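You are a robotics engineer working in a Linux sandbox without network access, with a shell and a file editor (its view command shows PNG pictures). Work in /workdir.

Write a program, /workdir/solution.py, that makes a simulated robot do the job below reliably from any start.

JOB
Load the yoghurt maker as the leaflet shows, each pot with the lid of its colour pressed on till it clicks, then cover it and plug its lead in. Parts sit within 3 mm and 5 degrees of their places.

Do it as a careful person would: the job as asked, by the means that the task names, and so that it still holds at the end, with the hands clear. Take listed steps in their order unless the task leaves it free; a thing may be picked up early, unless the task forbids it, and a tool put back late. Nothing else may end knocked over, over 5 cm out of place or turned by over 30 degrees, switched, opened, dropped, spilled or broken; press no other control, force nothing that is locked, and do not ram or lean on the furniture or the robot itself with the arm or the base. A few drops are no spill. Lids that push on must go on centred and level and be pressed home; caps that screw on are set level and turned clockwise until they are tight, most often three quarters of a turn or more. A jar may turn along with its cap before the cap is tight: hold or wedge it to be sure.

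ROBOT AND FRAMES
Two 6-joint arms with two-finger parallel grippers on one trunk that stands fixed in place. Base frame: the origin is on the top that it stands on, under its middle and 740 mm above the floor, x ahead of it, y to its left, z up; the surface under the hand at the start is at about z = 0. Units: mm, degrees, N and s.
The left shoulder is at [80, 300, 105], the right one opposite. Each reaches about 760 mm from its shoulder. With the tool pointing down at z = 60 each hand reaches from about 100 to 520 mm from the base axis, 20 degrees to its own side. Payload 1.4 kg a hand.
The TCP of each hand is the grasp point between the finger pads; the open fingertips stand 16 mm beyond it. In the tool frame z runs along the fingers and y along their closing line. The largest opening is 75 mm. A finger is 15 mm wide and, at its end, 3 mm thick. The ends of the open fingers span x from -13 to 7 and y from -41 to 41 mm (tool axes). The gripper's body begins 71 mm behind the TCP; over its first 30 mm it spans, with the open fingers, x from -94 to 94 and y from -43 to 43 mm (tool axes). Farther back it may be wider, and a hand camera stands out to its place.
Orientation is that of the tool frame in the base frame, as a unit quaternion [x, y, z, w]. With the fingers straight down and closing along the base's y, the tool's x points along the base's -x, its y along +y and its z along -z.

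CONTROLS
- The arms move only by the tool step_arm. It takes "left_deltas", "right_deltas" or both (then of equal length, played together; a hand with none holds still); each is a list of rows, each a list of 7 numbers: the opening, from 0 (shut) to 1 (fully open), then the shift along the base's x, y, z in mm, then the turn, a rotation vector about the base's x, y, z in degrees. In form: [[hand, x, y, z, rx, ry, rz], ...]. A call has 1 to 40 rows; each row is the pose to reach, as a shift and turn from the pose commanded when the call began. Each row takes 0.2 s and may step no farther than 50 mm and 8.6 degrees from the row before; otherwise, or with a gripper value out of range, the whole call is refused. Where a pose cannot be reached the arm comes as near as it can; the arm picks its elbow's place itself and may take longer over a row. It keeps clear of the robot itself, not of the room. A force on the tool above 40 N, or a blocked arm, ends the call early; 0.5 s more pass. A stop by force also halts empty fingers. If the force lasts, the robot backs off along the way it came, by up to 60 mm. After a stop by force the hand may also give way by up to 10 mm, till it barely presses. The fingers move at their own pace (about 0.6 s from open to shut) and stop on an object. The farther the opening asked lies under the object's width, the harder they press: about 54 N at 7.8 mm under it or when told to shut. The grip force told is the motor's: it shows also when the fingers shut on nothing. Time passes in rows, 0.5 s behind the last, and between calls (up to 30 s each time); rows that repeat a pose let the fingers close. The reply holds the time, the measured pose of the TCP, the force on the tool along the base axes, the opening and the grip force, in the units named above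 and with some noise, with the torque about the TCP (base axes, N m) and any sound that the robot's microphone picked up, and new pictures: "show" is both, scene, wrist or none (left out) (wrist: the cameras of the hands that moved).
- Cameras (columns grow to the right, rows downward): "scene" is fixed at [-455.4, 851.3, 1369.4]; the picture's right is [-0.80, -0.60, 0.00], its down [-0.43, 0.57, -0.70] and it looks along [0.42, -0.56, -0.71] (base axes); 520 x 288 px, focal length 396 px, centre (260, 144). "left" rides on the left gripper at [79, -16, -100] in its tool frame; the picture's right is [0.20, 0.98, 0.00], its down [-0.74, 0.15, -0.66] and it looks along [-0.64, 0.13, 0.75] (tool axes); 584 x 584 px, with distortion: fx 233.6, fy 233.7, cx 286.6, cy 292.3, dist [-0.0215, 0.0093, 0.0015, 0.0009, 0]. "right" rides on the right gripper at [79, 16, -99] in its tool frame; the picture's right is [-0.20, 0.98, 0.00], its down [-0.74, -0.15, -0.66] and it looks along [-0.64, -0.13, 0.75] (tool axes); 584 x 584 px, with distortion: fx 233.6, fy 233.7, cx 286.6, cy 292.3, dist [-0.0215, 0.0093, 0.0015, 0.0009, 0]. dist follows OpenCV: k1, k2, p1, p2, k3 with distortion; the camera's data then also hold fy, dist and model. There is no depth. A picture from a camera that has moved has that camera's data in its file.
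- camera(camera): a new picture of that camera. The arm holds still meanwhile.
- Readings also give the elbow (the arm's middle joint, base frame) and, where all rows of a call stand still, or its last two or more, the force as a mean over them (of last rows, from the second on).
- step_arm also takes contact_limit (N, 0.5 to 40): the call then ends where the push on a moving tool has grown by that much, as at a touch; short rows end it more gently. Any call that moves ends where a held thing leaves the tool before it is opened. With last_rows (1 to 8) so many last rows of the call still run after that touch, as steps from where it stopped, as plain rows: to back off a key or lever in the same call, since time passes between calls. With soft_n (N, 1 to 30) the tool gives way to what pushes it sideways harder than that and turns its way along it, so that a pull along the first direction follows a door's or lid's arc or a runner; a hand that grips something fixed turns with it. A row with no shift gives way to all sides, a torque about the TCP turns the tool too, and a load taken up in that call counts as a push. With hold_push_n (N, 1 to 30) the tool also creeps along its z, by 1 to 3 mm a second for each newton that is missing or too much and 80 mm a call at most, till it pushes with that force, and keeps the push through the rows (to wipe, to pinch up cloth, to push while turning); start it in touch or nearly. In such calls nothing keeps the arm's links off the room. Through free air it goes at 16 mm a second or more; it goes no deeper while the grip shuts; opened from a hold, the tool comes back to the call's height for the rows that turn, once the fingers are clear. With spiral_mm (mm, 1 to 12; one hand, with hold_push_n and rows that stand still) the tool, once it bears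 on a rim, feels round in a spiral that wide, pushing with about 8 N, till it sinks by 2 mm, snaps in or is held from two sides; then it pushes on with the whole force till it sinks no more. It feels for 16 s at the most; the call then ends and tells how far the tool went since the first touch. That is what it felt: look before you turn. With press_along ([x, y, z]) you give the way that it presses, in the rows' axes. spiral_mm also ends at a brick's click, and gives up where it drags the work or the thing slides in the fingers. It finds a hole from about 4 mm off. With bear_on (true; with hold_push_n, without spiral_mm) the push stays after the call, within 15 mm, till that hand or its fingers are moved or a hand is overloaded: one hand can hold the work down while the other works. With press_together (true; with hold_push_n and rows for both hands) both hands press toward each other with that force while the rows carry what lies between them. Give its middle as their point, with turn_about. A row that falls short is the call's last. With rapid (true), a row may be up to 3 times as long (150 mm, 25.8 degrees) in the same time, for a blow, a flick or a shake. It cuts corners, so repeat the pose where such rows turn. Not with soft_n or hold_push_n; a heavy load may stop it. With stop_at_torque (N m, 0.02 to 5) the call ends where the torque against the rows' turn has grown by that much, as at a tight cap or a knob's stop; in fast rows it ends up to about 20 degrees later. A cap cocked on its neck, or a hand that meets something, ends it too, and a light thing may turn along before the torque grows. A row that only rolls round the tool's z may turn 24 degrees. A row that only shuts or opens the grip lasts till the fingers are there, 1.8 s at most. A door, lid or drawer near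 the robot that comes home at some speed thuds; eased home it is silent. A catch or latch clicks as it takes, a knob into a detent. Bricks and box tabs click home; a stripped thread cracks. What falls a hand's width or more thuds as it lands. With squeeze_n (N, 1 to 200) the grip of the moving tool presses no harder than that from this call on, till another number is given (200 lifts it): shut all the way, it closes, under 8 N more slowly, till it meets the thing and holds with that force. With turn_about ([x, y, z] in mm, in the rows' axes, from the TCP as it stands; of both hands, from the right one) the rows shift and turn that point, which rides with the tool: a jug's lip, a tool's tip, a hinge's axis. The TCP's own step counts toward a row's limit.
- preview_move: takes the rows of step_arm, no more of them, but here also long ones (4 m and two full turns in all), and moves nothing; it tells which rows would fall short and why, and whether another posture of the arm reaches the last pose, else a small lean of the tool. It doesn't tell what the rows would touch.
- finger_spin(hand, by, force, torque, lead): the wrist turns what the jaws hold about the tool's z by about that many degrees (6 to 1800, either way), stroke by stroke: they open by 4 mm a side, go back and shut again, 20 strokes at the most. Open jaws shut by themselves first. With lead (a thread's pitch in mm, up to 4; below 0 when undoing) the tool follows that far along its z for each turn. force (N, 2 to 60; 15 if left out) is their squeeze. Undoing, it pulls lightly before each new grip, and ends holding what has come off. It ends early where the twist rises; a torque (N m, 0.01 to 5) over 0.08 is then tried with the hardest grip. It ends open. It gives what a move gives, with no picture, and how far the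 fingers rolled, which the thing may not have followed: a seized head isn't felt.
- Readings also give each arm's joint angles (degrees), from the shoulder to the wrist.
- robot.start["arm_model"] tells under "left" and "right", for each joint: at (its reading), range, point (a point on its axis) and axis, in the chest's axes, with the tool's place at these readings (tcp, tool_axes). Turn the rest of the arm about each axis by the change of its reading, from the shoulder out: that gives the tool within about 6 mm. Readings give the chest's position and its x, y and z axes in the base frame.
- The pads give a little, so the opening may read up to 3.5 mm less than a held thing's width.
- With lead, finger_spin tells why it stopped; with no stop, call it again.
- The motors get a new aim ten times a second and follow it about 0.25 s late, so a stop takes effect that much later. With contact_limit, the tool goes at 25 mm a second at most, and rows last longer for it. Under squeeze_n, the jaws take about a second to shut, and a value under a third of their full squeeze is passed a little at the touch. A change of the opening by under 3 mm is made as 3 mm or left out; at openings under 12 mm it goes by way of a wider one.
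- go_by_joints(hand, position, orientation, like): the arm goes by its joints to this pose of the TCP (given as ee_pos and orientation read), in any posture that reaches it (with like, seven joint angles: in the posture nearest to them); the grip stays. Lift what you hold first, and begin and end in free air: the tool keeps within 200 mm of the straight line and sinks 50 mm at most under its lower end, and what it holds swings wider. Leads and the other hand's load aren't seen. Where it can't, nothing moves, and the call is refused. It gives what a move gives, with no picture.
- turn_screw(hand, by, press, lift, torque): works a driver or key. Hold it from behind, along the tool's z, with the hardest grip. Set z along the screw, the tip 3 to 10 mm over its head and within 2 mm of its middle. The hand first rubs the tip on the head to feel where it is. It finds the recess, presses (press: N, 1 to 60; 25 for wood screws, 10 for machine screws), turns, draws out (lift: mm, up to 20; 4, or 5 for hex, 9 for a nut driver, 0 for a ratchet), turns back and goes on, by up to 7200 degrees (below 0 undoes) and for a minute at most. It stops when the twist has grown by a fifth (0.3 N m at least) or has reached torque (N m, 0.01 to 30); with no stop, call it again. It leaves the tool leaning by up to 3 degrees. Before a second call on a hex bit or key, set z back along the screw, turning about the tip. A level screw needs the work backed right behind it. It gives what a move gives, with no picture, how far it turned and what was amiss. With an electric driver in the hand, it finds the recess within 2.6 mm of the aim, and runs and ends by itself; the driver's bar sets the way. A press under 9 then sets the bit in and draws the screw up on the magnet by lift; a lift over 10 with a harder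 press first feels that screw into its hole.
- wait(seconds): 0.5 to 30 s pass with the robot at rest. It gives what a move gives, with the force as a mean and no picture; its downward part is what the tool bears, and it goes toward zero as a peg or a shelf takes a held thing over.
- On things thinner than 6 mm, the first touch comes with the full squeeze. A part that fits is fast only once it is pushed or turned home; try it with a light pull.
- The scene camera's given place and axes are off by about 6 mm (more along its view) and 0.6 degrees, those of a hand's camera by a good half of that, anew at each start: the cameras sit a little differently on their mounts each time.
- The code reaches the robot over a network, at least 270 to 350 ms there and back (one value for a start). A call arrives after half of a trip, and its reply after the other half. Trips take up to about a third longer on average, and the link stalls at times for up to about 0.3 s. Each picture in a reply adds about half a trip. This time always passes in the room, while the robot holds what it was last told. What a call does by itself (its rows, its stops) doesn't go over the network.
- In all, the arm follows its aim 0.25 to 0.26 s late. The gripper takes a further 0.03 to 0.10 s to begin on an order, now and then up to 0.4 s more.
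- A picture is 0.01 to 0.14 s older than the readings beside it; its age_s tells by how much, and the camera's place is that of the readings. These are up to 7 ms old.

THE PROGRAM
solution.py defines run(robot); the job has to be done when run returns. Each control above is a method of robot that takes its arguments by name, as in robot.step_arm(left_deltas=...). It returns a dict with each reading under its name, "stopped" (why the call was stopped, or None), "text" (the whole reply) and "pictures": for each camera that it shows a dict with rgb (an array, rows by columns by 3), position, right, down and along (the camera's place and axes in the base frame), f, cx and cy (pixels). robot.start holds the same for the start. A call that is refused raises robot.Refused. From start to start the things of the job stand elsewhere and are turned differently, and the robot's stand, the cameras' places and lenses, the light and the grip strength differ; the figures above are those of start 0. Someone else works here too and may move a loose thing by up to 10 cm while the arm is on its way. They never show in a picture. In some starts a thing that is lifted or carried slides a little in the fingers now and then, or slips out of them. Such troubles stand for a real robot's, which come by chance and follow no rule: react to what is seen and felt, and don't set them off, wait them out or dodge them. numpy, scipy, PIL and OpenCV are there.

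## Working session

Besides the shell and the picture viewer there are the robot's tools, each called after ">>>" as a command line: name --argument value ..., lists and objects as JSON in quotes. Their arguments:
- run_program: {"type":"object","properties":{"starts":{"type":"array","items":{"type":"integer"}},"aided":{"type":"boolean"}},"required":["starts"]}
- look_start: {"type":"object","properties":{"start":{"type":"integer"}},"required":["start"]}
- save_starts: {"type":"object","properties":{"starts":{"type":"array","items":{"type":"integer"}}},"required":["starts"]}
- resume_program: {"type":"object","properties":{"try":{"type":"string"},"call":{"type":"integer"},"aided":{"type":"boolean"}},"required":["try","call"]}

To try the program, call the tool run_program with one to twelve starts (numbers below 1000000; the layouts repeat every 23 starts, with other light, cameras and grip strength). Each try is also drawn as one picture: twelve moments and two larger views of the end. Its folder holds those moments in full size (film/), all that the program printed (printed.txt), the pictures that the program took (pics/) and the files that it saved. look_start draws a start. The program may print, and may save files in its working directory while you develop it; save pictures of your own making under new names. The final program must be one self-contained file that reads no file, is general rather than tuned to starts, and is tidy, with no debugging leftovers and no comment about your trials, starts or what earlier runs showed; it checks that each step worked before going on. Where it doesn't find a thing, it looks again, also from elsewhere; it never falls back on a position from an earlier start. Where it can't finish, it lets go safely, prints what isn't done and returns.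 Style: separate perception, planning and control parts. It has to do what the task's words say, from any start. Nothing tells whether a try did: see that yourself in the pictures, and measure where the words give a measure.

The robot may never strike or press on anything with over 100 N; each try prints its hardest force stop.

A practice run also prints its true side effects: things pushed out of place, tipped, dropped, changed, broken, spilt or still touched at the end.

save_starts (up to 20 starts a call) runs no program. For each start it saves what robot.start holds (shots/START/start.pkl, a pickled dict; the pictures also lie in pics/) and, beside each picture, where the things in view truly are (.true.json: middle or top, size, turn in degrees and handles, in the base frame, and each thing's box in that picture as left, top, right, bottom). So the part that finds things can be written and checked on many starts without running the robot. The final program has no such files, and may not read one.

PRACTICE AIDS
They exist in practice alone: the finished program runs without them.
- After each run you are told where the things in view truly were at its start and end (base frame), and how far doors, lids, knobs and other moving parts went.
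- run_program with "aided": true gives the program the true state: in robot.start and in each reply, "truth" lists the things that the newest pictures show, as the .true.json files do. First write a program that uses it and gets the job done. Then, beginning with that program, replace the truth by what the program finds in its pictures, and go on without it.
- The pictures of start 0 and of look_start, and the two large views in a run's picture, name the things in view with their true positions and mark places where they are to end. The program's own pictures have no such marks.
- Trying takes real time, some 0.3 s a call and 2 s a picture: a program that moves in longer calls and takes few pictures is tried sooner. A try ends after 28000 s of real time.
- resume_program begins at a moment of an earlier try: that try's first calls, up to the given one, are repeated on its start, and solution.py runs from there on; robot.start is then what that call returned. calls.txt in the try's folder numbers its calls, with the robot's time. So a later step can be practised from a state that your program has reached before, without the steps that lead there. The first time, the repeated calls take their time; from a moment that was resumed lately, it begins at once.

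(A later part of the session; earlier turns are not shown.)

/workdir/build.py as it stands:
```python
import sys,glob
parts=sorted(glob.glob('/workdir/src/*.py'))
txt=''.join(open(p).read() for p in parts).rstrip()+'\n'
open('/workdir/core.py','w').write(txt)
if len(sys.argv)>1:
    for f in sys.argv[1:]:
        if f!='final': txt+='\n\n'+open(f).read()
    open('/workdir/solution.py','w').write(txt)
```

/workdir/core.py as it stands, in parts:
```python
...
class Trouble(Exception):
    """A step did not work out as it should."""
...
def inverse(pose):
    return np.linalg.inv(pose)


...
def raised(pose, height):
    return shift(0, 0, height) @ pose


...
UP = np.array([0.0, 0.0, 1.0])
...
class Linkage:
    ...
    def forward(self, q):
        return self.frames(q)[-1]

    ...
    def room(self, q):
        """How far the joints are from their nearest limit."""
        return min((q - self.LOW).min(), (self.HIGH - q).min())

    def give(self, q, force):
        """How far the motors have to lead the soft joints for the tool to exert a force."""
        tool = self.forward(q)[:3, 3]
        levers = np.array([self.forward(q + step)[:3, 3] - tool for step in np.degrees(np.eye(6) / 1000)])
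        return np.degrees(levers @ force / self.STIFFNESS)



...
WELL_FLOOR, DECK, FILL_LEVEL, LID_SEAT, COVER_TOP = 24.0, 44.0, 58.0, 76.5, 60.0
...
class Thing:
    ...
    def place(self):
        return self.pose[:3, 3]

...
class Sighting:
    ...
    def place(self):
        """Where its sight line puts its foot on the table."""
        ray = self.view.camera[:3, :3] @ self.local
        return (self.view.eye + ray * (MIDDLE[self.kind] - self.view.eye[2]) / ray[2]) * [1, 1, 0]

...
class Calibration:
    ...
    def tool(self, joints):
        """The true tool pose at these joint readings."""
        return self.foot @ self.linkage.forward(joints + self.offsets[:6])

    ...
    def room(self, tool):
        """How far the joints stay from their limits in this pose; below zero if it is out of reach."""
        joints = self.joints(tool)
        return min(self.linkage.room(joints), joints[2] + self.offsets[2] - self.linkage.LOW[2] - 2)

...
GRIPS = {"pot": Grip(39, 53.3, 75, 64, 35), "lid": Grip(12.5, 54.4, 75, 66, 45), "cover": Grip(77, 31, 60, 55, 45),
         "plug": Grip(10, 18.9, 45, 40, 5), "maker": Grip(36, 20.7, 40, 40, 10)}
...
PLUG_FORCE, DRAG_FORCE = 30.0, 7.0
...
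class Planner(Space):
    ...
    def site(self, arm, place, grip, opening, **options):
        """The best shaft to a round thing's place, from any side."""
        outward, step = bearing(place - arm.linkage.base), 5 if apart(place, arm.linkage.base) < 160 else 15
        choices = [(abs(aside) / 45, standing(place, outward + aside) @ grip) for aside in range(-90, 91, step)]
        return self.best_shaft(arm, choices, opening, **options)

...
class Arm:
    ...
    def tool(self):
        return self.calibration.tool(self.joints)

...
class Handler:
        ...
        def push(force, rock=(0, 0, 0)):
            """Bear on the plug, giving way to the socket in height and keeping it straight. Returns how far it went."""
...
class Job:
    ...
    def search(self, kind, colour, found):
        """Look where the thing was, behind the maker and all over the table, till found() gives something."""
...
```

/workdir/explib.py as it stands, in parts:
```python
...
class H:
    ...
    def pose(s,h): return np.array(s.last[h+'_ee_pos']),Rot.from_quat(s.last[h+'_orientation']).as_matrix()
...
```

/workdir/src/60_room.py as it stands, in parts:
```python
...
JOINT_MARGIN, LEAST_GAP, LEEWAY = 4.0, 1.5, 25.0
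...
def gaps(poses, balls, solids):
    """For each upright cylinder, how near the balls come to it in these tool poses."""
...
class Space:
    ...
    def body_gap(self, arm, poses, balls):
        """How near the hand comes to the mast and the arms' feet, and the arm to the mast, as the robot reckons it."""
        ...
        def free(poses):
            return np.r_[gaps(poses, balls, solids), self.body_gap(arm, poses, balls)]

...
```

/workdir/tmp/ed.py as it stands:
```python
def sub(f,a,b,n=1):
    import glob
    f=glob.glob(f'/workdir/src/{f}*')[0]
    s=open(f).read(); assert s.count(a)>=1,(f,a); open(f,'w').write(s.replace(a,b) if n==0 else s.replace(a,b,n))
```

```bash
cd /workdir; cat src/80*; cat exp/dev.py; cat mk; cat dev1.py
```

```text
# =============================================================================
# The job
# =============================================================================

# As the leaflet shows: plain in the middle, then damson, then quince, which starts by the socket.
LEAFLET = [("white", 0), ("purple", 2), ("purple", 4), ("purple", 6), ("yellow", 1), ("yellow", 3), ("yellow", 5)]

# Stances (outward swing, radius, height, tilt) of a first and a second round of pictures.
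SURVEYS = [[(40, 200, 250, 20), (-5, 200, 250, 20), (-50, 200, 250, 20), (-60, 170, 170, 3), (0, 190, 170, 3), (60, 190, 170, 3)],
           [(55, 200, 250, 30), (15, 200, 250, 30), (-25, 200, 250, 30), (-65, 190, 200, 10), (60, 190, 170, 3)]]


class Job:
    TRIES = 5

    def __init__(self, robot):
        self.robot = robot
        self.arms = [Arm(robot, "left"), Arm(robot, "right")]
        self.scene = Scene()
        self.planner = Planner(self.scene, self.arms)
        self.handler = Handler(self.arms, self.scene, self.planner)
        self.shots = {}

    def steps(self):
        """The steps in their order, as (description, method, arguments)."""
        return ([("find the things", self.survey, ()), ("turn the socket towards the plug", self.face_socket, ())]
                + [(f"put a {colour} pot in well {well}", self.load_pot, (colour, well)) for colour, well in LEAFLET]
                + [(f"press a {colour} lid on the pot in well {well}", self.lid_pot, (colour, well)) for colour, well in LEAFLET]
                + [("put the cover on", self.put_cover_on, ()), ("plug the lead in", self.plug_in, ())])

    def survey(self):
        """Look round with both hands, calibrate the arms and map the table."""
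        stances = SURVEYS[bool(self.shots)]
        for arm in self.arms:
            taken = []
            for swing, *rest in stances:
                self.handler.go(arm, stance(arm, -swing * arm.linkage.side, *rest))
                taken.append((arm.view(), arm.joints))
            arm.calibration.mount = measure_mount([view for view, _ in taken])
            for view, joints in taken:
                view.remount(arm.calibration.mount)
                self.shots[view] = arm.calibration, joints
        maker = calibrate_by_survey(self.shots)
        if maker is None:
            raise Trouble("the maker is not to be seen")
        self.scene.maker = Thing("maker", "white", maker)
        for view in self.shots:
            self.scene.take_in(view)
        self.shots.clear()

    def search(self, kind, colour, found):
        """Look where the thing was, behind the maker and all over the table, till found() gives something."""
        known = [thing.place for thing in self.scene.loose if (thing.kind, thing.colour) == (kind, colour)]
        maker = self.scene.maker.place
        behind = maker + 90 * unit(bearing(maker - self.planner.nearest_arm(maker).linkage.base))
        sweeps = [(place, arm) for arm in sorted(self.arms, key=lambda arm: apart(arm.linkage.base, maker))
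                  for swing, radius in product((0, 45, -45), (260, 480))
                  for place in [arm.linkage.base + radius * unit(swing)] if radius < 300 or self.scene.is_charted(place)]
        places = [(place, None) for place in self.scene.hints[-2:][::-1] + known[:3] + [behind]] + sweeps
        self.scene.hints = []
        result = found()
        while not result and places:
            self.handler.look_at(*places.pop(0))
            result = found()
        if not result:
            raise Trouble(f"no {Thing(kind, colour, np.eye(4)).name} is to be found within reach")
        return result

    def fetch(self, kind, colour, seat):
        """Get a thing into the hand that can fit it, by way of other places if need be. Returns that arm."""
        def next_move(things):
            return self.planner.next_move(things, apply(self.scene.maker.pose, seat))

        actions = {"fit": self.handler.pick_up, "stage": self.handler.stage, "drag": self.handler.drag}
        for _ in range(10):
            for arm in self.arms:
                if arm.load:
                    return arm
            move = self.search(kind, colour, lambda: next_move(self.scene.of_kind(kind, colour)))
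            try:
                if self.handler.inspect(move):
                    move = self.handler.vetted(move.arm, partial(next_move, [move.thing]))
                    if move:
                        actions[move.action](move)
            except Trouble:
                self.planner.shun(move)
                raise
        raise Trouble(f"the {kind} could not be fetched")

    def find_plug(self):
        return self.search("plug", "dark", lambda: max(self.scene.of_kind("plug", "dark"), default=None,
                                                       key=lambda plug: plug.support))

    def face_socket(self):
        """While the maker is empty and light, turn it if the plug could not be pushed into its socket otherwise."""
        self.handler.look_at(self.find_plug().place)
        home = self.scene.maker.place.copy()
        for stroke in range(8):
            angle = self.planner.maker_turn(self.find_plug(), reluctance=0.7 if stroke else 2.0)
            if angle == 0:
                return
            self.handler.turn_maker(angle / math.ceil(abs(angle) / 45), home)
        raise Trouble("the maker does not turn")

    def fitted(self, arm, shaft, seat):
        """Let go of the thing in its seat, and see that it stays there."""
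        part = replace(arm.load, pose=seat)
        if not self.scene.admit(self.handler.let_go(arm, shaft), part):
            raise Trouble(f"the {part.name} is not in its place")

    def load_pot(self, colour, well):
        seat = WELLS[well] + WELL_FLOOR * UP
        arm = self.fetch("pot", colour, seat)
        shaft, _ = self.handler.insert(arm, seat, DECK - WELL_FLOOR + 10, depth=8)
        self.fitted(arm, shaft, standing(seat))

    def lid_pot(self, colour, well):
        seat = WELLS[well] + LID_SEAT * UP
        arm = self.fetch("lid", colour, seat)
        shaft, lead = self.handler.insert(arm, seat, WELL_FLOOR + HEIGHT["pot"] - LID_SEAT + 8, depth=7)
        if not self.handler.press_home(arm, shaft, lead):
            raise Trouble("the lid does not click")
        self.fitted(arm, shaft, standing(seat))

    def put_cover_on(self):
        seat = DECK * UP
        arm = self.fetch("cover", "green", seat)
        shaft, _ = self.handler.insert(arm, seat, LID_SEAT + HEIGHT["lid"] - DECK + 10, depth=3.5)
        self.fitted(arm, shaft, standing(seat))

    def plug_in(self):
        arm = next((arm for arm in self.arms if arm.load), None)
        if arm is None:
            plan = partial(self.planner.plugging, self.find_plug(), self.scene.maker.pose, margin=-6)
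            move = plan()
            move = move and self.handler.inspect(move) and plan()
            if not move:
                raise Trouble("the plug cannot be taken")
            self.handler.pick_up(move, lift=40)
            arm = move.arm
        for aside in (0, -2.5, 2.5, -5, 5):
            if self.handler.push_plug(arm, self.handler.offer_plug(arm, aside)):
                break
        else:
            raise Trouble("the plug does not click in")
        balls, seated = hand_balls(arm, GRIPS["plug"].release), self.scene.maker.pose @ PLUG_SEAT @ inverse(arm.load.pose)
        shaft = shaft_over(arm, seated, balls, self.planner.ceiling, 0, LEEWAY) or Shaft(seated)
        self.fitted(arm, shaft, PLUG_SEAT)

    def quietly(self, action, *arguments):
        """Carry out an action. Returns the trouble that it ran into, or None."""
        try:
            action(*arguments)
        except (Trouble, self.robot.Refused, ValueError, ArithmeticError) as trouble:
            return trouble
        return None

    def attempt(self, action, arguments):
        """Try a step, and again after trouble. Returns the last trouble if it never works."""
        for _ in range(self.TRIES):
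            trouble = self.quietly(action, *arguments)
            if trouble is None:
                break
            self.quietly(self.handler.recover)
            self.quietly(self.handler.put_back)
        return trouble

    def run(self):
        steps = self.steps()
        for index, (description, action, arguments) in enumerate(steps):
            trouble = self.attempt(action, arguments)
            if trouble:
                print(f"Could not {description}: {trouble}.")
                print("Not done: " + "; ".join(step[0] for step in steps[index:]) + ".")
                self.quietly(self.handler.put_back)
                break
        else:
            print("The maker is loaded, covered and plugged in.")
        for arm in self.arms:
            self.quietly(self.handler.park, arm)


def run(robot):
    Job(robot).run()
import pickle,sys,os,copy,traceback,time as _time
np.set_printoptions(precision=1,suppress=True,linewidth=200)
RESUME=None
class Rec:
    def __init__(s,r,n=0): s.r=r; s.start=r.start; s.Refused=r.Refused; s.n=n; s.t=0; s.now=r.start.get('truth') or []; s.log=[]
    def __getattr__(s,n):
        def f(**k):
            o=getattr(s.r,n)(**k); s.n+=1; s.t=o.get('time_s',s.t); s.now=o.get('truth') or s.now
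            x=[l for l in o['text'].split('\n') if not l.startswith(('left_','right_','time_s','chest','stops so far','every row')) and 'joints allow a turn' not in l]
            if x and x!=['taken']: T('!',' | '.join(x)[:230])
            s.log.append((s.n,{a:b for a,b in o.items() if a not in('pictures','text')})); return o
        return f
REC=None; TR=[]; VIEWS=[]; JOB=None
def T(*a): TR.append(f'{REC.n} {REC.t:.0f}s '+' '.join(str(round(x,2)) if isinstance(x,float) else str(x) for x in a))
def tru(kind,near):
    nm={'pot':'yoghurt pot','lid':'lid','cover':'cover','plug':'plug','maker':'maker'}[kind]
    c=[t for t in REC.now if t['name'].endswith(nm)]
    if not c: return None
    t=min(c,key=lambda t:length(np.array(t['centre'])-near)); P=np.array(t['centre'],float)
    if kind=='maker': return apply(standing(P*[1,1,0],t['yaw']+180),[-9.5,-4.2,0]),wrap(t['yaw']+180)
    return P-[0,0,HEIGHT[kind]/2],t['tilt']
def wrapm(cls,name,after):
    old=getattr(cls,name)
    def f(self,*a,**k):
        r=old(self,*a,**k); after(self,r,*a,**k); return r
    setattr(cls,name,f)
FITS=[]
_fe=fit_edges
def fit_edges(*a,**k):
    f=_fe(*a,**k); FITS.append(f); del FITS[:-400]; return f
fs=lambda n=1:' '.join(f'{f.share:.2f}/{f.count}' for f in FITS[-n:])
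def dsc(a,p): return f"t{lean(p@DOWN):.0f}/{wrap(bearing(np.cross(p[:3,1],UP))-bearing(p[:3,3]-a.linkage.base)):.0f}"
def onview(a,v):
    if len(REC.log)>1 and a.name+'_ee_pos' in REC.log[-2][1]:
        d=length(np.subtract(REC.log[-1][1][a.name+'_ee_pos'],REC.log[-2][1][a.name+'_ee_pos']))
        if d>.5 and (not VIEWS or VIEWS[-1]['n']!=REC.n): T(' drift',d)
    S=JOB.scene; VIEWS.append(dict(n=REC.n,arm=a.name,pic={k:x for k,x in v.picture.items() if k!='rgb'},mount=v.mount,tool=v.tool,opening=v.opening,load=copy.deepcopy(a.load),maker=copy.deepcopy(S.maker),fitted=copy.deepcopy(S.fitted),loose=copy.deepcopy(S.loose),truth=REC.now,by=sys._getframe(3).f_code.co_name))
wrapm(Arm,'view',onview)
wrapm(Scene,'confirm',lambda s,r,v,t,d:T(' confirm',t.name,r,t.place,fs(),tru(t.kind,t.place)))
_tm=Scene.track_maker
def tm(s,*a):
    del FITS[:]; r=_tm(s,*a); f=max(FITS,key=lambda f:f.count*f.share); T(' maker',r,s.maker.place,bearing(s.maker.pose[:,0]),f'{f.share:.2f}/{f.count} n{len(FITS)}',tru('maker',s.maker.place)); return r
Scene.track_maker=tm
wrapm(Scene,'track_socket',lambda s,r,*a:T(' socket',r,apply(s.maker.pose,[133,0,0]),fs(2)))
wrapm(Scene,'admit',lambda s,r,v,p:T(' admit',r,fs(),FITS[-1].pose[:3,3]-s.on_maker(p).place,tru(p.kind,s.on_maker(p).place)))
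_ml=measure_load
def measure_load(v,l):
    del FITS[:]; _ml(v,l); FITS[1:]=[best_fit(FITS[1:] or FITS)] if FITS else []
def onload(s,r,a):
    G=inverse(a.load.pose); T(' load',apply(G,[0,0,9]),'pitch',lean(G@DOWN),'lean',lean(r[1].pose),r[1].place,fs(2),'w',a.opening,tru(a.load.kind,r[1].place))
wrapm(Handler,'check_load',onload)
wrapm(Arm,'sink',lambda a,r,sh,**k:T(' sink',float(r),'off',difference(sh.pose,a.tool)[:2],'F',a.force))
wrapm(Arm,"bear",lambda a,r,g,w,F,l,j=False:T('  bear',F,difference(g,a.tool),a.force,a.snapped))
wrapm(Planner,'next_move',lambda s,m,t,g:T('plan',len(t),*((m.action,m.arm.name,m.thing.name,m.thing.place,dsc(m.arm,m.pick.pose),m.goal,float(m.cost)) if m else ())))
wrapm(Planner,'maker_turn',lambda s,r,p,**k:T('turn',r,p.place,bearing(p.pose[:,0])))
wrapm(Planner,'lookout',lambda s,r,p,a=None:T('lookout',p))
wrapm(Job,'survey',lambda s,r:T('survey',s.scene.maker.place,[a.calibration.offsets for a in s.arms],' '.join(f'{t.colour[0]}{t.kind[:2]}{t.support:.1f}@{t.place[0]:.0f},{t.place[1]:.0f}' for t in s.scene.loose)))
def onq(s,r,action,*a):
    if r: T('TROUBLE',action.__name__,r); print(REC.n,action.__name__,a if action.__name__!='park' else '',str(r)[:100])
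wrapm(Job,'quietly',onq)
_att=Job.attempt; STATES={}
def att(self,action,args):
    i=[(s[1].__name__,s[2]) for s in _steps(self)].index((action.__name__,args)); T('STEP',i,action.__name__,args,f'cpu{_time.process_time():.0f}')
    STATES[i]=pickle.dumps(dict(n=REC.n,scene={k:([vars(t) for t in v] if k in('loose','fitted') else vars(v) if k=='maker' and v else v) for k,v in vars(self.scene).items()},arms=[(a.calibration.offsets,a.calibration.mount,a.aim,a.asked_opening) for a in self.arms]))
    return _att(self,action,args)
Job.attempt=att; _steps=Job.steps
def run(robot):
    global REC,JOB
    REC=Rec(robot)
    if RESUME:
        st=pickle.loads(pickle.load(open(f'/workdir/runs/{RESUME[0]}/states.pkl','rb'))[RESUME[1]]); REC.n=st['n']
        REC.start=dict(robot.start,pictures={h:dict(position=[0,0,0],right=[1,0,0],down=[0,1,0],along=[0,0,1]) for h in('left','right')})
    JOB=Job(REC)
    if RESUME:
        for k,v in st['scene'].items(): setattr(JOB.scene,k,[Thing(**t) for t in v] if k in('loose','fitted') else Thing(**v) if k=='maker' else v)
        for a,(o,m,aim,op) in zip(JOB.arms,st['arms']): a.calibration.adopt(o); a.calibration.mount=m; a.aim=aim; a.asked_opening=op; a.reply=dict(a.reply,pictures={})
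        Job.steps=lambda s:_steps(s)[RESUME[1]:RESUME[2]]
    try: JOB.run()
    except Exception: print(traceback.format_exc()[-900:])
    finally:
        open('trace.txt','w').write('\n'.join(TR)+'\n'); pickle.dump(STATES,open('states.pkl','wb'))
        pickle.dump(([{k:(vars(x) if isinstance(x,Thing) else [vars(t) for t in x] if k in('loose','fitted') else x) for k,x in v.items()} for v in VIEWS],REC.log),open('views.pkl','wb'))
        print('calls',REC.n,'time',REC.t,'cpu',round(_time.process_time()))
#!/bin/bash
# ./mk            -> dev build;  ./mk RUN FIRST LAST -> dev build that resumes at step FIRST
cd /workdir; python3 build.py exp/dev.py $EXTRA
if [ -n "$1" ]; then sed -i "s/^RESUME=None/RESUME=('$1',$2,${3:-99})/" solution.py; grep -m1 "STEP $2 " runs/$1/trace.txt; fi
import os,pickle,glob,json,time,sys
os.system('python3 /workdir/build.py')
from core import *
np.set_printoptions(precision=2,suppress=True,linewidth=200)
def readpose(o,h):
    T=shift(*o[h+'_ee_pos']); T[:3,:3]=Rotation.from_quat(o[h+'_orientation']).as_matrix(); return T
def campose(p):
    T=shift(*p['position']); T[:3,:3]=Rotation.from_matrix(np.array([p['right'],p['down'],p['along']]).T).as_matrix(); return T
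def rawview(o,h):
    T=readpose(o,h); p=o['pictures'][h]; return View(p,inverse(T)@campose(p),T,o[h+'_grip_width'])
def bgr(v): return np.clip(v.image,0,255).astype(np.uint8)[...,::-1].copy()
def dots(im,px,col,s=1,o=(0,0),r=1):
    for p in (np.asarray(px)-o+.5)*s-.5:
        if abs(p).max()<3000: cv2.circle(im,(int(p[0]*16),int(p[1]*16)),int(r*14),col,-1,cv2.LINE_AA,4)
def crop(v,P,half=60,size=400,sets=(),label=None,raw=False):
    c=np.round(v.project(np.array(P))).astype(int); o=c-half
    src=v.picture['rgb'][...,::-1] if raw else bgr(v)
    im=np.pad(src,((600,600),(600,600),(0,0)))[o[1]+600:o[1]+600+2*half,o[0]+600:o[0]+600+2*half]
    im=cv2.resize(im,(size,size),interpolation=cv2.INTER_CUBIC)
    for pts,col in sets: dots(im,v.project(pts),col,size/2/half,o)
    im=im[::-1,::-1].copy()
    if label: cv2.putText(im,str(label),(3,14),0,.5,(0,0,255),1)
    return im
def outline(v,shape,pose):
    r=shape(apply(inverse(pose),v.eye)); P=apply(pose,r[:,:3]); return P[v.sees(P)] if len(P) else P
def tile(ims,cols,out='tmp/a.png'):
    ims=list(ims)
    while len(ims)%cols: ims.append(ims[0]*0)
    cv2.imwrite(out,np.vstack([np.hstack(ims[i:i+cols]) for i in range(0,len(ims),cols)]))
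def views_of(run,cal='runs/011_start1/cal.pkl',h='right'):
    ex=pickle.load(open(cal,'rb')); L=pickle.load(open(f'runs/{run}/log.pkl','rb'))[0]; i=int(h=='right')
    c=Calibration(Linkage(h)); c.adopt(ex['off'][i]); out=[]
    for n,o in enumerate(L):
        if h in o.get('pictures',{}) and h+'_ee_pos' in o:
            v=View(o['pictures'][h],ex['mount'][i],c.tool(c.linkage.joints(readpose(o,h))),o[h+'_grip_width']); v.n=n; v.o=o; out.append(v)
    return out,ex['M']
def rectify(v,pose,u,w,res=.1):
    """picture warped on the plane pose @ (u,w,0)"""
    U,W=np.meshgrid(np.arange(*u,res),np.arange(w[1],w[0],-res)); px=v.project(apply(pose,np.dstack([U,W,0*U])))
    im=np.clip(v.sample(v.image,px,cv2.INTER_CUBIC),0,255); im=((im/255)**.7*255).astype(np.uint8)[...,::-1].copy()
    for x in range(int(np.ceil(u[0]/5)*5),int(u[1]),5):
        X=int((x-u[0])/res); im[::6,X]=(0,0,255); cv2.putText(im,str(x),(X,10),0,.35,(0,255,255))
    for y in range(int(np.ceil(w[0]/5)*5)+5,int(w[1]),5):
        Y=int((w[1]-y)/res); im[Y,::6]=(0,0,255); cv2.putText(im,str(y),(0,Y),0,.35,(0,255,255))
    return im
def rviews(run,keep=lambda x:True):
    """views recorded by exp/dev.py"""
    d=glob.glob(f'runs/{run}*')[0]; V,log=pickle.load(open(d+'/views.pkl','rb')); out={}; off=0
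    F=sorted(glob.glob(d+'/pics/*.png')); F=[f for f in F if not os.path.basename(f).startswith('000')]
    keys=list(dict.fromkeys((x['n'],x['arm']) for x in V)); byn={(int(os.path.basename(f).split('_')[0]),os.path.basename(f).split('_')[1][:-4]):f for f in F}
    if not all(k in byn for k in keys):
        ks=sorted(byn); idx={}
        for k in keys:
            x=[x for x in V if (x['n'],x['arm'])==k][0]
            idx[k]=min((q for q in ks if q[1]==k[1]),key=lambda q:length(np.subtract(json.load(open(byn[q][:-4]+'.json'))['position'],x['pic']['position'])))
        byn={k:byn[q] for k,q in idx.items()}
    for x in V:
        k=(x['n'],x['arm'])
        if x['n'] in out: out[x['n']].bys.append(x['by']); continue
        if not keep(x): continue
        v=View(dict(x['pic'],rgb=cv2.imread(byn[k])[...,::-1].copy()),x['mount'],x['tool'],x['opening']); v.n=x['n']; v.bys=[x['by']]; v.truth=x['truth']; v.arm=x['arm']
        S=Scene(); S.maker=x['maker'] and Thing(**x['maker']); S.fitted=[Thing(**t) for t in x['fitted']]; S.loose=[Thing(**t) for t in x['loose']]; v.scene=S; v.load=x['load'] and Thing(**x['load']); out[v.n]=v
    return out
def judged(v,shape,pose):
    """(good points, bad points) of a shape's visible edges"""
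    r=shape(apply(inverse(pose),v.eye)); r=r[v.sees(apply(pose,r[:,:3]))]; P=apply(pose,r[:,:3]); px=v.project(P)
    al=v.project(apply(pose,r[:,:3]+.1*r[:,3:6]))-px; n=al[:,::-1]*[-1,1]/np.linalg.norm(al,axis=1)[:,None]
    o,c=v.find_edges(px,n,r[:,6:],2); g=(c>.03)&(abs(o)<.8); return [(P[g],(0,255,0)),(P[~g],(0,0,255))]
class FakeArm:
    def __init__(s,n,st):
        s.name=n; s.linkage=Linkage(n); s.calibration=Calibration(s.linkage); s.calibration.adopt(st[0]); s.calibration.mount=st[1]
        s.tool=s.calibration.tool(s.linkage.joints(st[2])); s.load=None
def state(run,i):
    st=pickle.loads(pickle.load(open(glob.glob(f'runs/{run}*')[0]+'/states.pkl','rb'))[i]); S=Scene()
    for k,v in st['scene'].items(): setattr(S,k,[Thing(**t) for t in v] if k in('loose','fitted') else Thing(**v) if k=='maker' else v)
    A=[FakeArm(n,a) for n,a in zip(('left','right'),st['arms'])]
    return S,A,Planner(S,A)
def desc(a,p): return f"t{lean(p@DOWN):.0f}/{wrap(bearing(np.cross(p[:3,1],UP))-bearing(p[:3,3]-a.linkage.base)):.0f}"
```

```bash
cd /workdir; ./trc 056_start49 482 560 | cut -c1-220 | head -90; cat tmp/ed.py; cat tmp/p0.py
```

```text
482 940s  admit True 1.00/46 [ 0.3 -0.3 -1. ] ([ 355., -229.,   76.]), 0)
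482 940s STEP 14 lid_pot ('yellow', 3) cpu128
482 940s plan 2 fit right yellow lid [383.8 228.    0. ] t40/0 [ 295.  -332.9   77.1] 7.26
484 949s  drift 0.71
484 949s  confirm yellow lid True [378.3 225.6   4.5] 1.00/47 ([385., 216.,   0.]), 0)
484 949s plan 1 fit right yellow lid [378.3 225.6   4.5] t45/0 [ 295.  -332.9   77.1] 7.11
487 955s  drift 0.58
487 955s  confirm yellow lid True [378.2 224.8   7.6] 0.85/41 ([385., 216.,   0.]), 0)
494 965s  sink 0.28 off [-0.6  0.3] F [-2.1 -4.   0.9]
498 971s  drift 0.57
498 971s  load [ 1.4 -0.  13.9] pitch 42.78 lean 2.25 [378.5 225.4  63.3] 1.00/37 1.00/37 w 54.2 ([386., 218.,  55.]), 0)
500 981s  load [-0.1  0.2 14.3] pitch 42.28 lean 0.73 [ 298.9 -334.1  119.6] 0.89/33 0.95/36 w 54.2 ([ 296., -338.,  118.]), 1)
500 981s  maker True [ 357.1 -294.4    0.8] 90.98 0.77/295 n2 ([ 357.2, -302.5,    0. ]), 90.0)
502 986s  load [ 0.5  0.3 14.4] pitch 42.69 lean 1.08 [ 292.6 -331.   108.2] 0.97/37 0.97/37 w 54.2 ([ 290., -335.,  107.]), 3)
502 986s  maker True [ 357.6 -293.6    1.2] 91.19 0.75/264 n2 ([ 357.2, -302.5,    0. ]), 90.0)
507 993s  load [ 0.8  0.4 14.2] pitch 42.75 lean 0.32 [ 295.6 -330.4   97.2] 1.00/38 1.00/38 w 54.2 ([ 293., -334.,   95.]), 1)
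507 993s  maker True [ 357.6 -293.5    1.4] 91.26 0.73/240 n2 ([ 357.2, -302.5,    0. ]), 90.0)
512 1000s  sink 0.88 off [ 1.5 -1.1] F [-5.4 -0.3  5.8]
513 1002s   bear 6 [ 0.5  0.1 -1.8  0.1  0.2 -0. ] [-1.9  0.1  7.7] False
514 1003s   bear 9 [-0.3  0.  -2.6  0.  -0.1 -0.2] [-3.8  0.  14.5] False
515 1004s ! right hand : row 2 (row 2: the arm would meet the robot's body; short by 3.0 mm and 1.0 degrees)
515 1004s   bear 12 [-0.1 -0.2 -3.3  0.5  0.1 -0.2] [-9.9  0.2 22.1] False
516 1006s ! right hand : row 1 (row 1: the arm would meet the robot's body; short by 6.0 mm and 1.0 degrees)
516 1006s   bear 15 [-0.1 -0.2 -3.3  0.5  0.1 -0.2] [-10.5   0.5  21.5] False
517 1007s ! right hand : row 1 (row 1: the arm would meet the robot's body; short by 6.0 mm and 1.0 degrees)
517 1007s   bear 18 [-0.1 -0.2 -3.3  0.5  0.1 -0.2] [-10.   -0.3  22. ] False
518 1008s ! right hand : row 1 (row 1: the arm would meet the robot's body; short by 6.0 mm and 1.0 degrees)
518 1008s   bear 21 [-0.1 -0.2 -3.3  0.5  0.1 -0.2] [-10.7   0.1  21.4] False
519 1009s ! right hand : row 1 (row 1: the arm would meet the robot's body; short by 5.0 mm and 1.0 degrees)
519 1009s   bear 24 [-0.1 -0.2 -3.3  0.5  0.1 -0.2] [-9.9  0.  20.9] False
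520 1010s ! right hand : row 1 (row 1: the arm would meet the robot's body; short by 5.0 mm and 1.0 degrees)
520 1010s   bear 27 [-0.1 -0.2 -3.4  0.5  0.1 -0.2] [-9.3  0.  21.2] False
521 1011s ! right hand : row 1 (row 1: the arm would meet the robot's body; short by 6.0 mm and 1.0 degrees)
521 1011s   bear 30 [-0.1 -0.2 -3.4  0.5  0.1 -0.2] [-9.2 -0.7 22.3] False
522 1012s ! right hand : row 1 (row 1: the arm would meet the robot's body; short by 7.0 mm and 1.0 degrees)
522 1012s   bear 33 [-0.1 -0.2 -3.4  0.6  0.1 -0.2] [-9.3  0.5 21.9] False
523 1014s   bear 0 [-0.6  0.  -3.9  0.4 -0.1  0.1] [-9.2 -0.1 23.6] False
523 1014s TROUBLE lid_pot the lid does not click
525 1017s ! heard: snap
526 1026s ! right hand : row 39 (row 39: the arm can't take that pose from this posture; short by 4.0 mm and 0.0 degrees)
529 1031s  load [ 0.8  0.4 14.2] pitch 42.75 lean 3.01 [356.7 221.8  20.9] 0.03/1 0.13/5 w 53.8 ([362., 213.,  20.]), 91)
537 1043s  sink 11.59 off [0.1 0.8] F [-1.6 -6.  16.1]
543 1052s plan 2 fit right yellow lid [378.7 225.4   0. ] t45/0 [ 296.  -330.8   77.9] 7.09
547 1058s  confirm yellow lid False [378.7 225.4   0. ] 0.38/18 ([367., 226.,  19.]), 89)
547 1058s plan 1 drag right yellow lid [ 635.  -626.5    0. ] t52/90 [ 565.5 -587.     0. ] 14.3
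548 1062s ! right hand : row 1 (row 1: the arm can't take that pose from this posture; short by 6.0 mm and 2.0 degrees)
554 1082s  confirm yellow lid True [ 632.6 -625.7    4.2] 1.00/46 ([ 624., -633.,    0.]), 0)
554 1082s plan 1 drag right yellow lid [ 632.6 -625.7    4.2] t52/-90 [ 563.  -586.2    4.2] 14.2
555 1082s ! right hand would fall short: row 15, 16, 17, 18 (row 15: joint 6 at its end (1 is at the shoulder); short by 25.0 mm and 150.0 degrees; another posture of the arm reaches the last pose)
559 1104s  confirm yellow lid True [ 634.  -624.4    3.6] 0.98/46 ([ 624., -633.,    0.]), 0)
def sub(f,a,b,n=1):
    import glob
    f=glob.glob(f'/workdir/src/{f}*')[0]
    s=open(f).read(); assert s.count(a)>=1,(f,a); open(f,'w').write(s.replace(a,b) if n==0 else s.replace(a,b,n))
from dev1 import *
sys.path.insert(0,'tmp'); from lay import layout
ex=pickle.load(open('runs/011_start1/cal.pkl','rb'))
OFF=np.array(eval(os.environ.get('OFF','0,0,0')),float)
class FA:
    def __init__(s,n):
        s.name=n; s.linkage=Linkage(n); s.load=None; s.calibration=Calibration(s.linkage); s.calibration.mount=ex['mount'][n=='right']; s.tool=stance(s,-60*s.linkage.side,190,175,3)
CO=dict(quince='yellow',damson='purple',plain='white')
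def scene_of(s):
    S=Scene()
    for t in layout(s):
        n=t['name'].split(); P=np.r_[t['centre'][:2],0]+OFF
        if 'maker' in n: S.maker=Thing('maker','white',standing(apply(standing(P,t['yaw']+180),[-9.5,-4.2,0]),t['yaw']+180))
        elif 'lid' in n: S.loose.append(Thing('lid',n[0],standing(P),2,2))
        elif 'pot' in n: S.loose.append(Thing('pot',CO[n[0]],standing(P),2,2))
        elif 'cover' in n: S.loose.append(Thing('cover','green',standing(P),2,2))
    m=S.maker
    pl=standing((227,430,0),180) if s==12 else standing(m.place+(72,186,0),135) if s in(7,9,13,14,21,22) else standing((277,-71 if s in (18,20) else -120,0),180)
    pl=shift(*OFF)@pl if s not in(7,9,13,14,21,22) else pl
    S.loose.append(Thing('plug','dark',pl,2,2)); S.bare[:]=(GRID[...,0]>0)&(GRID[...,0]<700)&(abs(GRID[...,1])<500)
    return S
def desc(a,p): 
    return f"t{lean(p@DOWN):.0f}/{wrap(bearing(np.cross(p[:3,1],UP))-bearing(p[:3,3]-a.linkage.base)):.0f}"
def sim(s,S=None):
    S=S or scene_of(s); A=[FA('left'),FA('right')]; P=Planner(S,A); out=[]; t0=time.time()
    plug=S.of_kind('plug','dark')[0]
    try: ang=P.maker_turn(plug,2)
    except Trouble as e: ang=0; out.append('NOTURN')
    out.append(f'turn{ang}')
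    n=math.ceil(abs(ang)/45)
    for i in range(n):
        try: m=P.stroke(ang/n); out.append(f's{m.cost:.1f}')
        except Trouble: out.append('NOSTROKE')
        S.maker.pose=S.maker.pose@turn(2,ang/n)
    def go(a,sh,op,load=None):
        try: P.route(a,sh.top,op,load)
        except Trouble: out.append('NOROUTE')
        a.tool=sh.top
    for kind,z,L in (('pot',WELL_FLOOR,LEAFLET),('lid',LID_SEAT,LEAFLET),('cover',DECK,[('green',0)])):
        for c,w in L:
            seat=WELLS[w]+z*UP; goal=apply(S.maker.pose,seat); tag=''
            if not S.of_kind(kind,c): continue
            for k in range(5):
                m=P.next_move(S.of_kind(kind,c),goal)
                if m is None: out.append(f'{tag}NONE:{kind}{c}{[t.place[:2] for t in S.of_kind(kind,c)]}'); break
                go(m.arm,m.pick,75)
                if m.action=='drag': m.thing.pose=standing(m.thing.place+.85*(m.goal-m.thing.place)); tag+='D'; continue
                load=replace(m.thing,pose=pose_in_hand(m.pick.pose,m.thing)); S.lifted(m.thing); d=P.drop_site(m.arm,load,m.goal); go(m.arm,d,54,load)
                if m.action=='fit':
                    S.fitted.append(replace(m.thing,pose=standing(seat))); out.append(f'{tag}{lean(m.pick.pose@DOWN):.0f}'+(f'({m.cost:.0f})' if m.cost>7 else '')); break
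                m.thing.pose=standing(m.goal); S.loose.append(m.thing); tag+=f'{m.arm.name[0]}{lean(m.pick.pose@DOWN):.0f}>'
        out.append('|')
    m=P.plugging(plug,S.maker.pose,-6); out.append(f'plug {m.arm.name[0]} {desc(m.arm,m.pick.pose)} c{m.cost:.1f}' if m else 'NOPLUG')
    print(s,' '.join(out),f'{time.time()-t0:.0f}s',flush=True)
if __name__=='__main__':
    for s in map(int,sys.argv[1:]): sim(s)
```

```bash
cd /workdir; cp -r src tmp/src_056; PYTHONPATH=tmp python3 - <<'E'
from ed import sub
sub('60','''floor=0.0, leeway=0.0, give=0.0):''','''floor=0.0, leeway=0.0, push=0.0):''')
sub('60','''        The hand must also have room where it gives way downwards under a push.
''','''        If the hand is to push down at the shaft's foot, it must have room to give way, and the motors to lead it.
''')
sub('60','''            free = np.minimum(gaps(poses + [raised(pose, -give)], hand, solids), gaps(drawn_in, carried, solids) - 4)
            body = self.body_gap(arm, poses, hand) if free.min() >= LEAST_GAP else 0.0
''','''            free = np.minimum(gaps(poses + [raised(pose, -0.2 * push)], hand, solids), gaps(drawn_in, carried, solids) - 4)
            if free.min() < LEAST_GAP:
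                continue
            body = self.body_gap(arm, poses, hand)
            if push and not self.can_push(arm, pose, push, hand):
                continue
''')
sub('60','''    def failures(self''','''    def can_push(self, arm, pose, force, balls):
        """Whether the motors may lead the joints as far as it takes to push down in this pose."""
        joints = arm.calibration.joints(pose)
        aimed = joints + arm.linkage.give(joints, -force * UP)
        return arm.linkage.room(aimed) > 0 and self.body_gap(arm, [arm.calibration.tool(aimed)], balls) > 0

    def failures(self''')
sub('65','''        give = 7.0 if load.kind == "lid" and place[2] > DECK else 0.0
        return self.site(arm, place, inverse(load.pose), GRIPS[load.kind].release, load=load, without=without, give=give)''','''        push = LID_FORCE if load.kind == "lid" and place[2] > DECK else 0.0
        return self.site(arm, place, inverse(load.pose), GRIPS[load.kind].release, load=load, without=without, push=push)''')
sub('65','PLUG_FORCE, DRAG_FORCE = 30.0, 7.0','LID_FORCE, PLUG_FORCE, DRAG_FORCE = 33.0, 30.0, 7.0')
sub('75','for force in range(6, 36, 3):','for force in np.arange(6, LID_FORCE + 1, 3):')
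sub('70','''            self.aim = self.read if stopped or self.held_off or fell_short else part[-1]
            if stopped:
                raise Trouble(f"the {self.name} arm was stopped")
            if self.held_off:
''','''            self.aim = self.read if stopped else part[-1]
            if stopped:
                raise Trouble(f"the {self.name} arm was stopped")
            if self.held_off or fell_short:     # the motors' aim has stopped short too; the force tells where
                self.aim = self.linkage.forward(self.joints + self.linkage.give(self.joints, -self.force))
            if self.held_off:
''')
E
sed -n '/def best_shaft/,/return best/p' src/60_room.py; python3 build.py; (./py tmp/p0.py 0 1 2 3 4 5 6 7 8 9 10 11 > tmp/o1.txt &  ./py tmp/p0.py 12 13 14 15 16 17 18 19 20 21 22 > tmp/o2.txt; wait; cat tmp/o1.txt tmp/o2.txt)
```

```text
    def best_shaft(self, arm, choices, opening, without=(), load=None, floor=0.0, leeway=0.0, push=0.0):
        """Of (cost, pose) choices, the shaft that costs least once tight spots count too; None if all are blocked.

        If the hand is to push down at the shaft's foot, it must have room to give way, and the motors to lead it.
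        """
        hand, carried, ceiling = hand_balls(arm, opening), load_balls(load), self.ceiling
        solids = self.scene.solids(without) + MAST + [(0, 0, 9999, floor)]
        best = None
        for cost, pose in sorted(choices, key=lambda choice: choice[0]):
            if best and cost >= best.cost:
                break
            shaft = shaft_over(arm, pose, np.vstack([hand, carried]), ceiling, leeway=leeway)
            if shaft is None:
                continue
            poses = [moved(pose, offset) for offset in shaft.offsets]
            drawn_in = [pose for pose, offset in zip(poses, shaft.offsets) if offset[:2].any()]
            free = np.minimum(gaps(poses + [raised(pose, -0.2 * push)], hand, solids), gaps(drawn_in, carried, solids) - 4)
            if free.min() < LEAST_GAP:
                continue
            body = self.body_gap(arm, poses, hand)
            if push and not self.can_push(arm, pose, push, hand):
                continue
            if body >= LEAST_GAP:
                tightness = (np.maximum(1 - free / 12, 0) ** 2).sum() + 2 * max(0.0, 1 - body / 25) ** 2
                stretch = arm.calibration.strain(pose) + max(0.0, 1 - arm.calibration.room(pose) / 20)
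                shaft.opening = opening
                shaft.cost = (cost + 3 * tightness + 2 * stretch + length(shaft.offsets[-1][:2]) / 40
                              + 6 * self.failures(arm, pose, opening))
                best = min(best or shaft, shaft, key=lambda shaft: shaft.cost)
        return best
Still running in the background as job /tmp/bash_jobs.1000/3a7be61f9579 (pid 19548).
```

```bash
cd /workdir; ./trc 056_start57 633 700 | cut -c1-200 | head -50; cat tmp/s1.py; cat tmp/o1.txt tmp/o2.txt
```

```text
633 1218s  admit True 0.96/44 [-0.1 -0.9 -1.3] ([ 417., -335.,   76.]), 0)
633 1218s STEP 16 put_cover_on () cpu163
633 1218s plan 1 fit right cover [547.4  40.1   0. ] t40/0 [ 354.3 -302.8   45.3] 3.24
636 1228s  confirm cover True [543.8  41.9   7.1] 1.00/42 ([543.,  47.,   0.]), 0)
636 1228s plan 1 fit right cover [543.8  41.9   7.1] t40/0 [ 354.3 -302.8   45.3] 3.24
639 1233s  confirm cover True [542.2  43.7   8.7] 1.00/42 ([543.,  47.,   0.]), 0)
646 1242s  sink -0.15 off [0.2 0.1] F [4.2 3.2 0.1]
651 1250s  load [-0.1 -0.1 76.1] pitch 39.33 lean 0.24 [541.1  41.5  52. ] 1.00/26 1.00/26 w 31.1 ([541.,  47.,  45.]), 0)
654 1264s  load [ 0.1 -0.1 76. ] pitch 39.18 lean 0.67 [ 351.8 -304.7  140.7] 0.96/25 0.96/25 w 31.1 ([ 354., -300.,  139.]), 1)
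654 1264s  maker True [ 356.5 -304.3   -0.1] 89.45 0.77/207 n2 ([ 357.2, -301.5,    0. ]), 90.0)
656 1268s  load [ 0.  -0.2 76. ] pitch 39.34 lean 2.06 [ 347.2 -305.2  109.5] 1.00/26 1.00/26 w 31.1 ([ 350., -301.,  107.]), 2)
656 1268s  maker True [ 356.5 -303.9    0.8] 89.44 0.76/218 n2 ([ 357.2, -301.5,    0. ]), 90.0)
659 1272s  load [ 0.1 -0.2 76. ] pitch 39.26 lean 0.09 [ 356.5 -304.2  103.1] 1.00/26 1.00/26 w 31.1 ([ 358., -300.,  101.]), 0)
659 1272s  maker True [ 356.2 -303.4    1. ] 89.59 0.73/205 n2 ([ 357.2, -301.5,    0. ]), 90.0)
670 1286s  sink 4.39 off [-1.   0.2] F [-9.2  0.3  7. ]
671 1287s   bear 0 [-0.9  0.3  4.7 -0.1  0.   0. ] [-6.1 -0.7  2. ] False
673 1290s  load [ 0.1 -0.2 76. ] pitch 39.18 lean 1.4 [ 363.4 -303.6  109.6] 1.00/26 1.00/26 w 31.1 ([ 364., -300.,  107.]), 2)
673 1290s  maker True [ 356.7 -303.4    0.4] 89.68 0.76/209 n2 ([ 357.2, -301.5,    0. ]), 90.0)
676 1294s  load [ 0.2 -0.2 76. ] pitch 38.99 lean 0.24 [ 357.5 -303.2  103.4] 1.00/26 1.00/26 w 31.1 ([ 359., -300.,  101.]), 1)
676 1294s  maker True [ 357.  -303.6    0.1] 89.85 0.75/212 n2 ([ 357.2, -301.5,    0. ]), 90.0)
686 1307s  sink 4.26 off [-2.6  0.3] F [-6.6  1.3 14. ]
687 1309s   bear 0 [-2.7 -0.8  5.1  0.2  0.2 -0.2] [-2.4  0.4  0.5] False
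689 1312s  load [ 0.6 -0.2 75.8] pitch 38.38 lean 0.65 [ 358.8 -302.4  105.2] 1.00/26 1.00/26 w 31.1 ([ 361., -300.,  103.]), 2)
689 1312s  maker True [ 357.2 -302.8    0.2] 89.85 0.74/207 n2 ([ 357.2, -301.5,    0. ]), 90.0)
import pickle,sys,glob,re,numpy as np
np.set_printoptions(precision=2,suppress=True,linewidth=200)
V,log=pickle.load(open('runs/056_start57/views.pkl','rb'))
for n,o in log:
    if (666<=n<=671 or 682<=n<=687 or 697<=n<=702) and 'right_ee_pos' in o: print(n,o['right_ee_pos'],o['right_ft_force'],o['right_wrist_torque'])
for d in sorted(glob.glob('runs/04[0-2]_*')+glob.glob('runs/05[26]_*')):
    L=open(d+'/trace.txt').read().split('STEP 16')
    if len(L)<2: continue
    L=L[1].split('STEP 17')[0].split('\n')
    k=[i for i,l in enumerate(L) if ' maker ' in l]
    if not k: continue
    print(d[5:],' '.join(re.sub(r'.*sink (\S+) off.* F (.*)',r'\1\2',l) for l in L[k[0]:] if ' sink ' in l),[re.sub(r'.*admit ','',l) for l in L if 'admit' in l])
0 turn-100 s0.0 s0.0 s0.0 15 15 15 20 15 15 20 | 10 15 10 l0>15 15 10 35 | 35 | plug r t0/-40 c2.6 76s
1 turn0 15 15 15 20 15 15 20 | 15 15 15 20 15 25 5 | 35 | plug r t0/-40 c3.2 59s
2 turn0 15 15 10 15 15 15 15 | 15 15 15 15 35 45(7) 25(7) | 40 | plug r t0/-40 c3.2 39s
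3 turn0 15 15 20 20 15 15 5 | 15 15 15 35 15 40(7) 45(9) | 35 | plug r t0/-40 c3.2 37s
4 turn0 5 15 30 25 15 15 15 | 15 15 15 35 15 15 15 | 40 | plug r t0/-40 c3.2 35s
5 turn0 15 15 15 15 15 20 5 | 15 15 15 35 15 15 20 | 40 | plug r t0/-40 c3.2 46s
6 turn-110 s0.0 s0.0 s0.0 15 15 15 30 15 15 15 | 30 15 10 5 20 20 25 | 35 | plug r t0/-40 c2.9 59s
7 turn10 s0.0 25 15 15 15 15 15 15 | 45 25 45 35(7) 15 15 20 | l60>20 | plug l t5/-53 c4.5 43s
8 turn100 s0.0 s0.0 s0.0 35 15 15 20 15 15 15 | l15>15 15 15 r0>15 30 D5 | 30 | plug r t0/-40 c3.7 101s
9 turn15 s0.0 15 15 15 25 15 15 r35>15 | 15 25 25 35 15 30 D35 | l64>20 | plug l t0/-43 c3.9 25s
10 turn0 10 25 30 5 15 15 15 | 45 15 15 30 15 15 15 | 30 | plug r t0/-40 c3.2 50s
12 turn-150 s0.0 s0.0 s0.0 s0.0 20 15 5 35 15 15 20 | 15 15 15 20 10 15 35 | 25 | plug l t0/-38 c3.9 41s
13 turn10 s0.0 15 15 15 25 15 20 15 | 35 15 15 l45>15 15 20 D35 | l68>20 | plug l t5/-53 c4.5 31s
14 turn10 s0.0 15 15 15 20 15 15 20 | 35 15 40 D35 15 15 15 | l60>20 | plug l t5/-53 c4.5 35s
15 turn0 15 15 20 25 15 20 20 | 15 15 15 15 15 15 l45>15 | 35 | plug r t0/-40 c3.2 56s
16 turn0 10 15 10 25 15 15 15 | 15 15 10 20 15 20 20 | 40 | plug r t0/-40 c3.2 46s
17 turn0 5 15 10 15 15 15 10 | 15 15 15 15 15 30 30 | 35 | plug r t0/-40 c3.2 42s
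18 turn0 15 15 10 30 15 15 15 | 15 15 15 15 15 15 30 | 40 | plug r t0/-47 c3.2 48s
19 turn0 15 15 15 25 15 15 25 | 15 15 20 5 15 20 30 | 30 | plug r t0/-40 c3.2 35s
20 turn0 15 15 15 25 15 15 5 | 10 15 25 35 15 15 l15>15 | 35 | plug r t0/-47 c3.2 54s
21 turn25 s0.1 35 15 15 25 15 15 20 | 30 15 15 45(9) 15 15 DD40(8) | Dl60>25 | plug l t5/-52 c8.9 36s
22 turn15 s0.0 10 15 15 15 25 30 | DDD30 15 15 40(8) 15 15 15 | l64>20 | plug l t0/-43 c3.9 25s
```

```bash
cd /workdir; cat tmp/o1.txt | tail -1; python3 - <<'E'
import glob,re,numpy as np,collections
D=collections.defaultdict(list)
for d in sorted(glob.glob('runs/04[0-2]_*')+glob.glob('runs/05[26]_*')):
    k=None
    for l in open(d+'/trace.txt'):
        m=re.search(r'STEP \d+ (\w+)',l)
        if m: k=m[1]
        m=re.search(r'admit (\w+) ([\d.]+)/(\d+) \[(.*?)\]',l)
        if m: D[k].append([float(m[2])]+[float(x) for x in m[4].split()])
np.set_printoptions(precision=2,suppress=True,linewidth=200)
for k,v in D.items():
    v=np.array(v); print(k,len(v)); print(np.percentile(v,[0,2,50,98,100],axis=0).T)
print(np.sort(np.array(D['put_cover_on'])[:,3]))
E
```

```text
11 turn0 15 15 20 r40>15 15 15 15 | 15 15 30 l15>15 15 15 5 | 40 | plug r t0/-40 c3.2 44s
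load_pot 245
[[ 0.48  0.53  0.88  0.93  0.95]
 [-1.7  -1.    0.1   1.41  2.2 ]
 [-2.3  -1.7  -0.1   1.3   1.6 ]
 [-3.7  -3.01 -1.3   0.31  0.7 ]]
lid_pot 241
[[ 0.73  0.87  1.    1.    1.  ]
 [-1.2  -0.92  0.2   2.12  2.5 ]
 [-2.3  -1.8  -0.1   1.4   2.1 ]
 [-3.8  -2.4  -0.7   0.92  1.5 ]]
put_cover_on 30
[[ 0.7   0.71  0.87  0.94  0.95]
 [-1.6  -1.54 -0.8   0.43  0.6 ]
 [-1.8  -1.74  0.    0.98  1.1 ]
 [ 0.4   0.63  1.4   3.43  5.4 ]]
plug_in 27
[[ 0.1   0.14  0.64  0.71  0.72]
 [-2.1  -2.05 -1.1   0.44  0.6 ]
 [-2.5  -2.29 -0.4   0.8   0.8 ]
 [-0.6  -0.55  0.7   1.6   1.7 ]]
[0.4 0.8 0.8 1.  1.  1.1 1.1 1.2 1.3 1.3 1.3 1.3 1.3 1.4 1.4 1.4 1.5 1.6 1.6 1.7 1.8 1.8 1.8 1.8 1.9 2.  2.  2.  2.  5.4]
```

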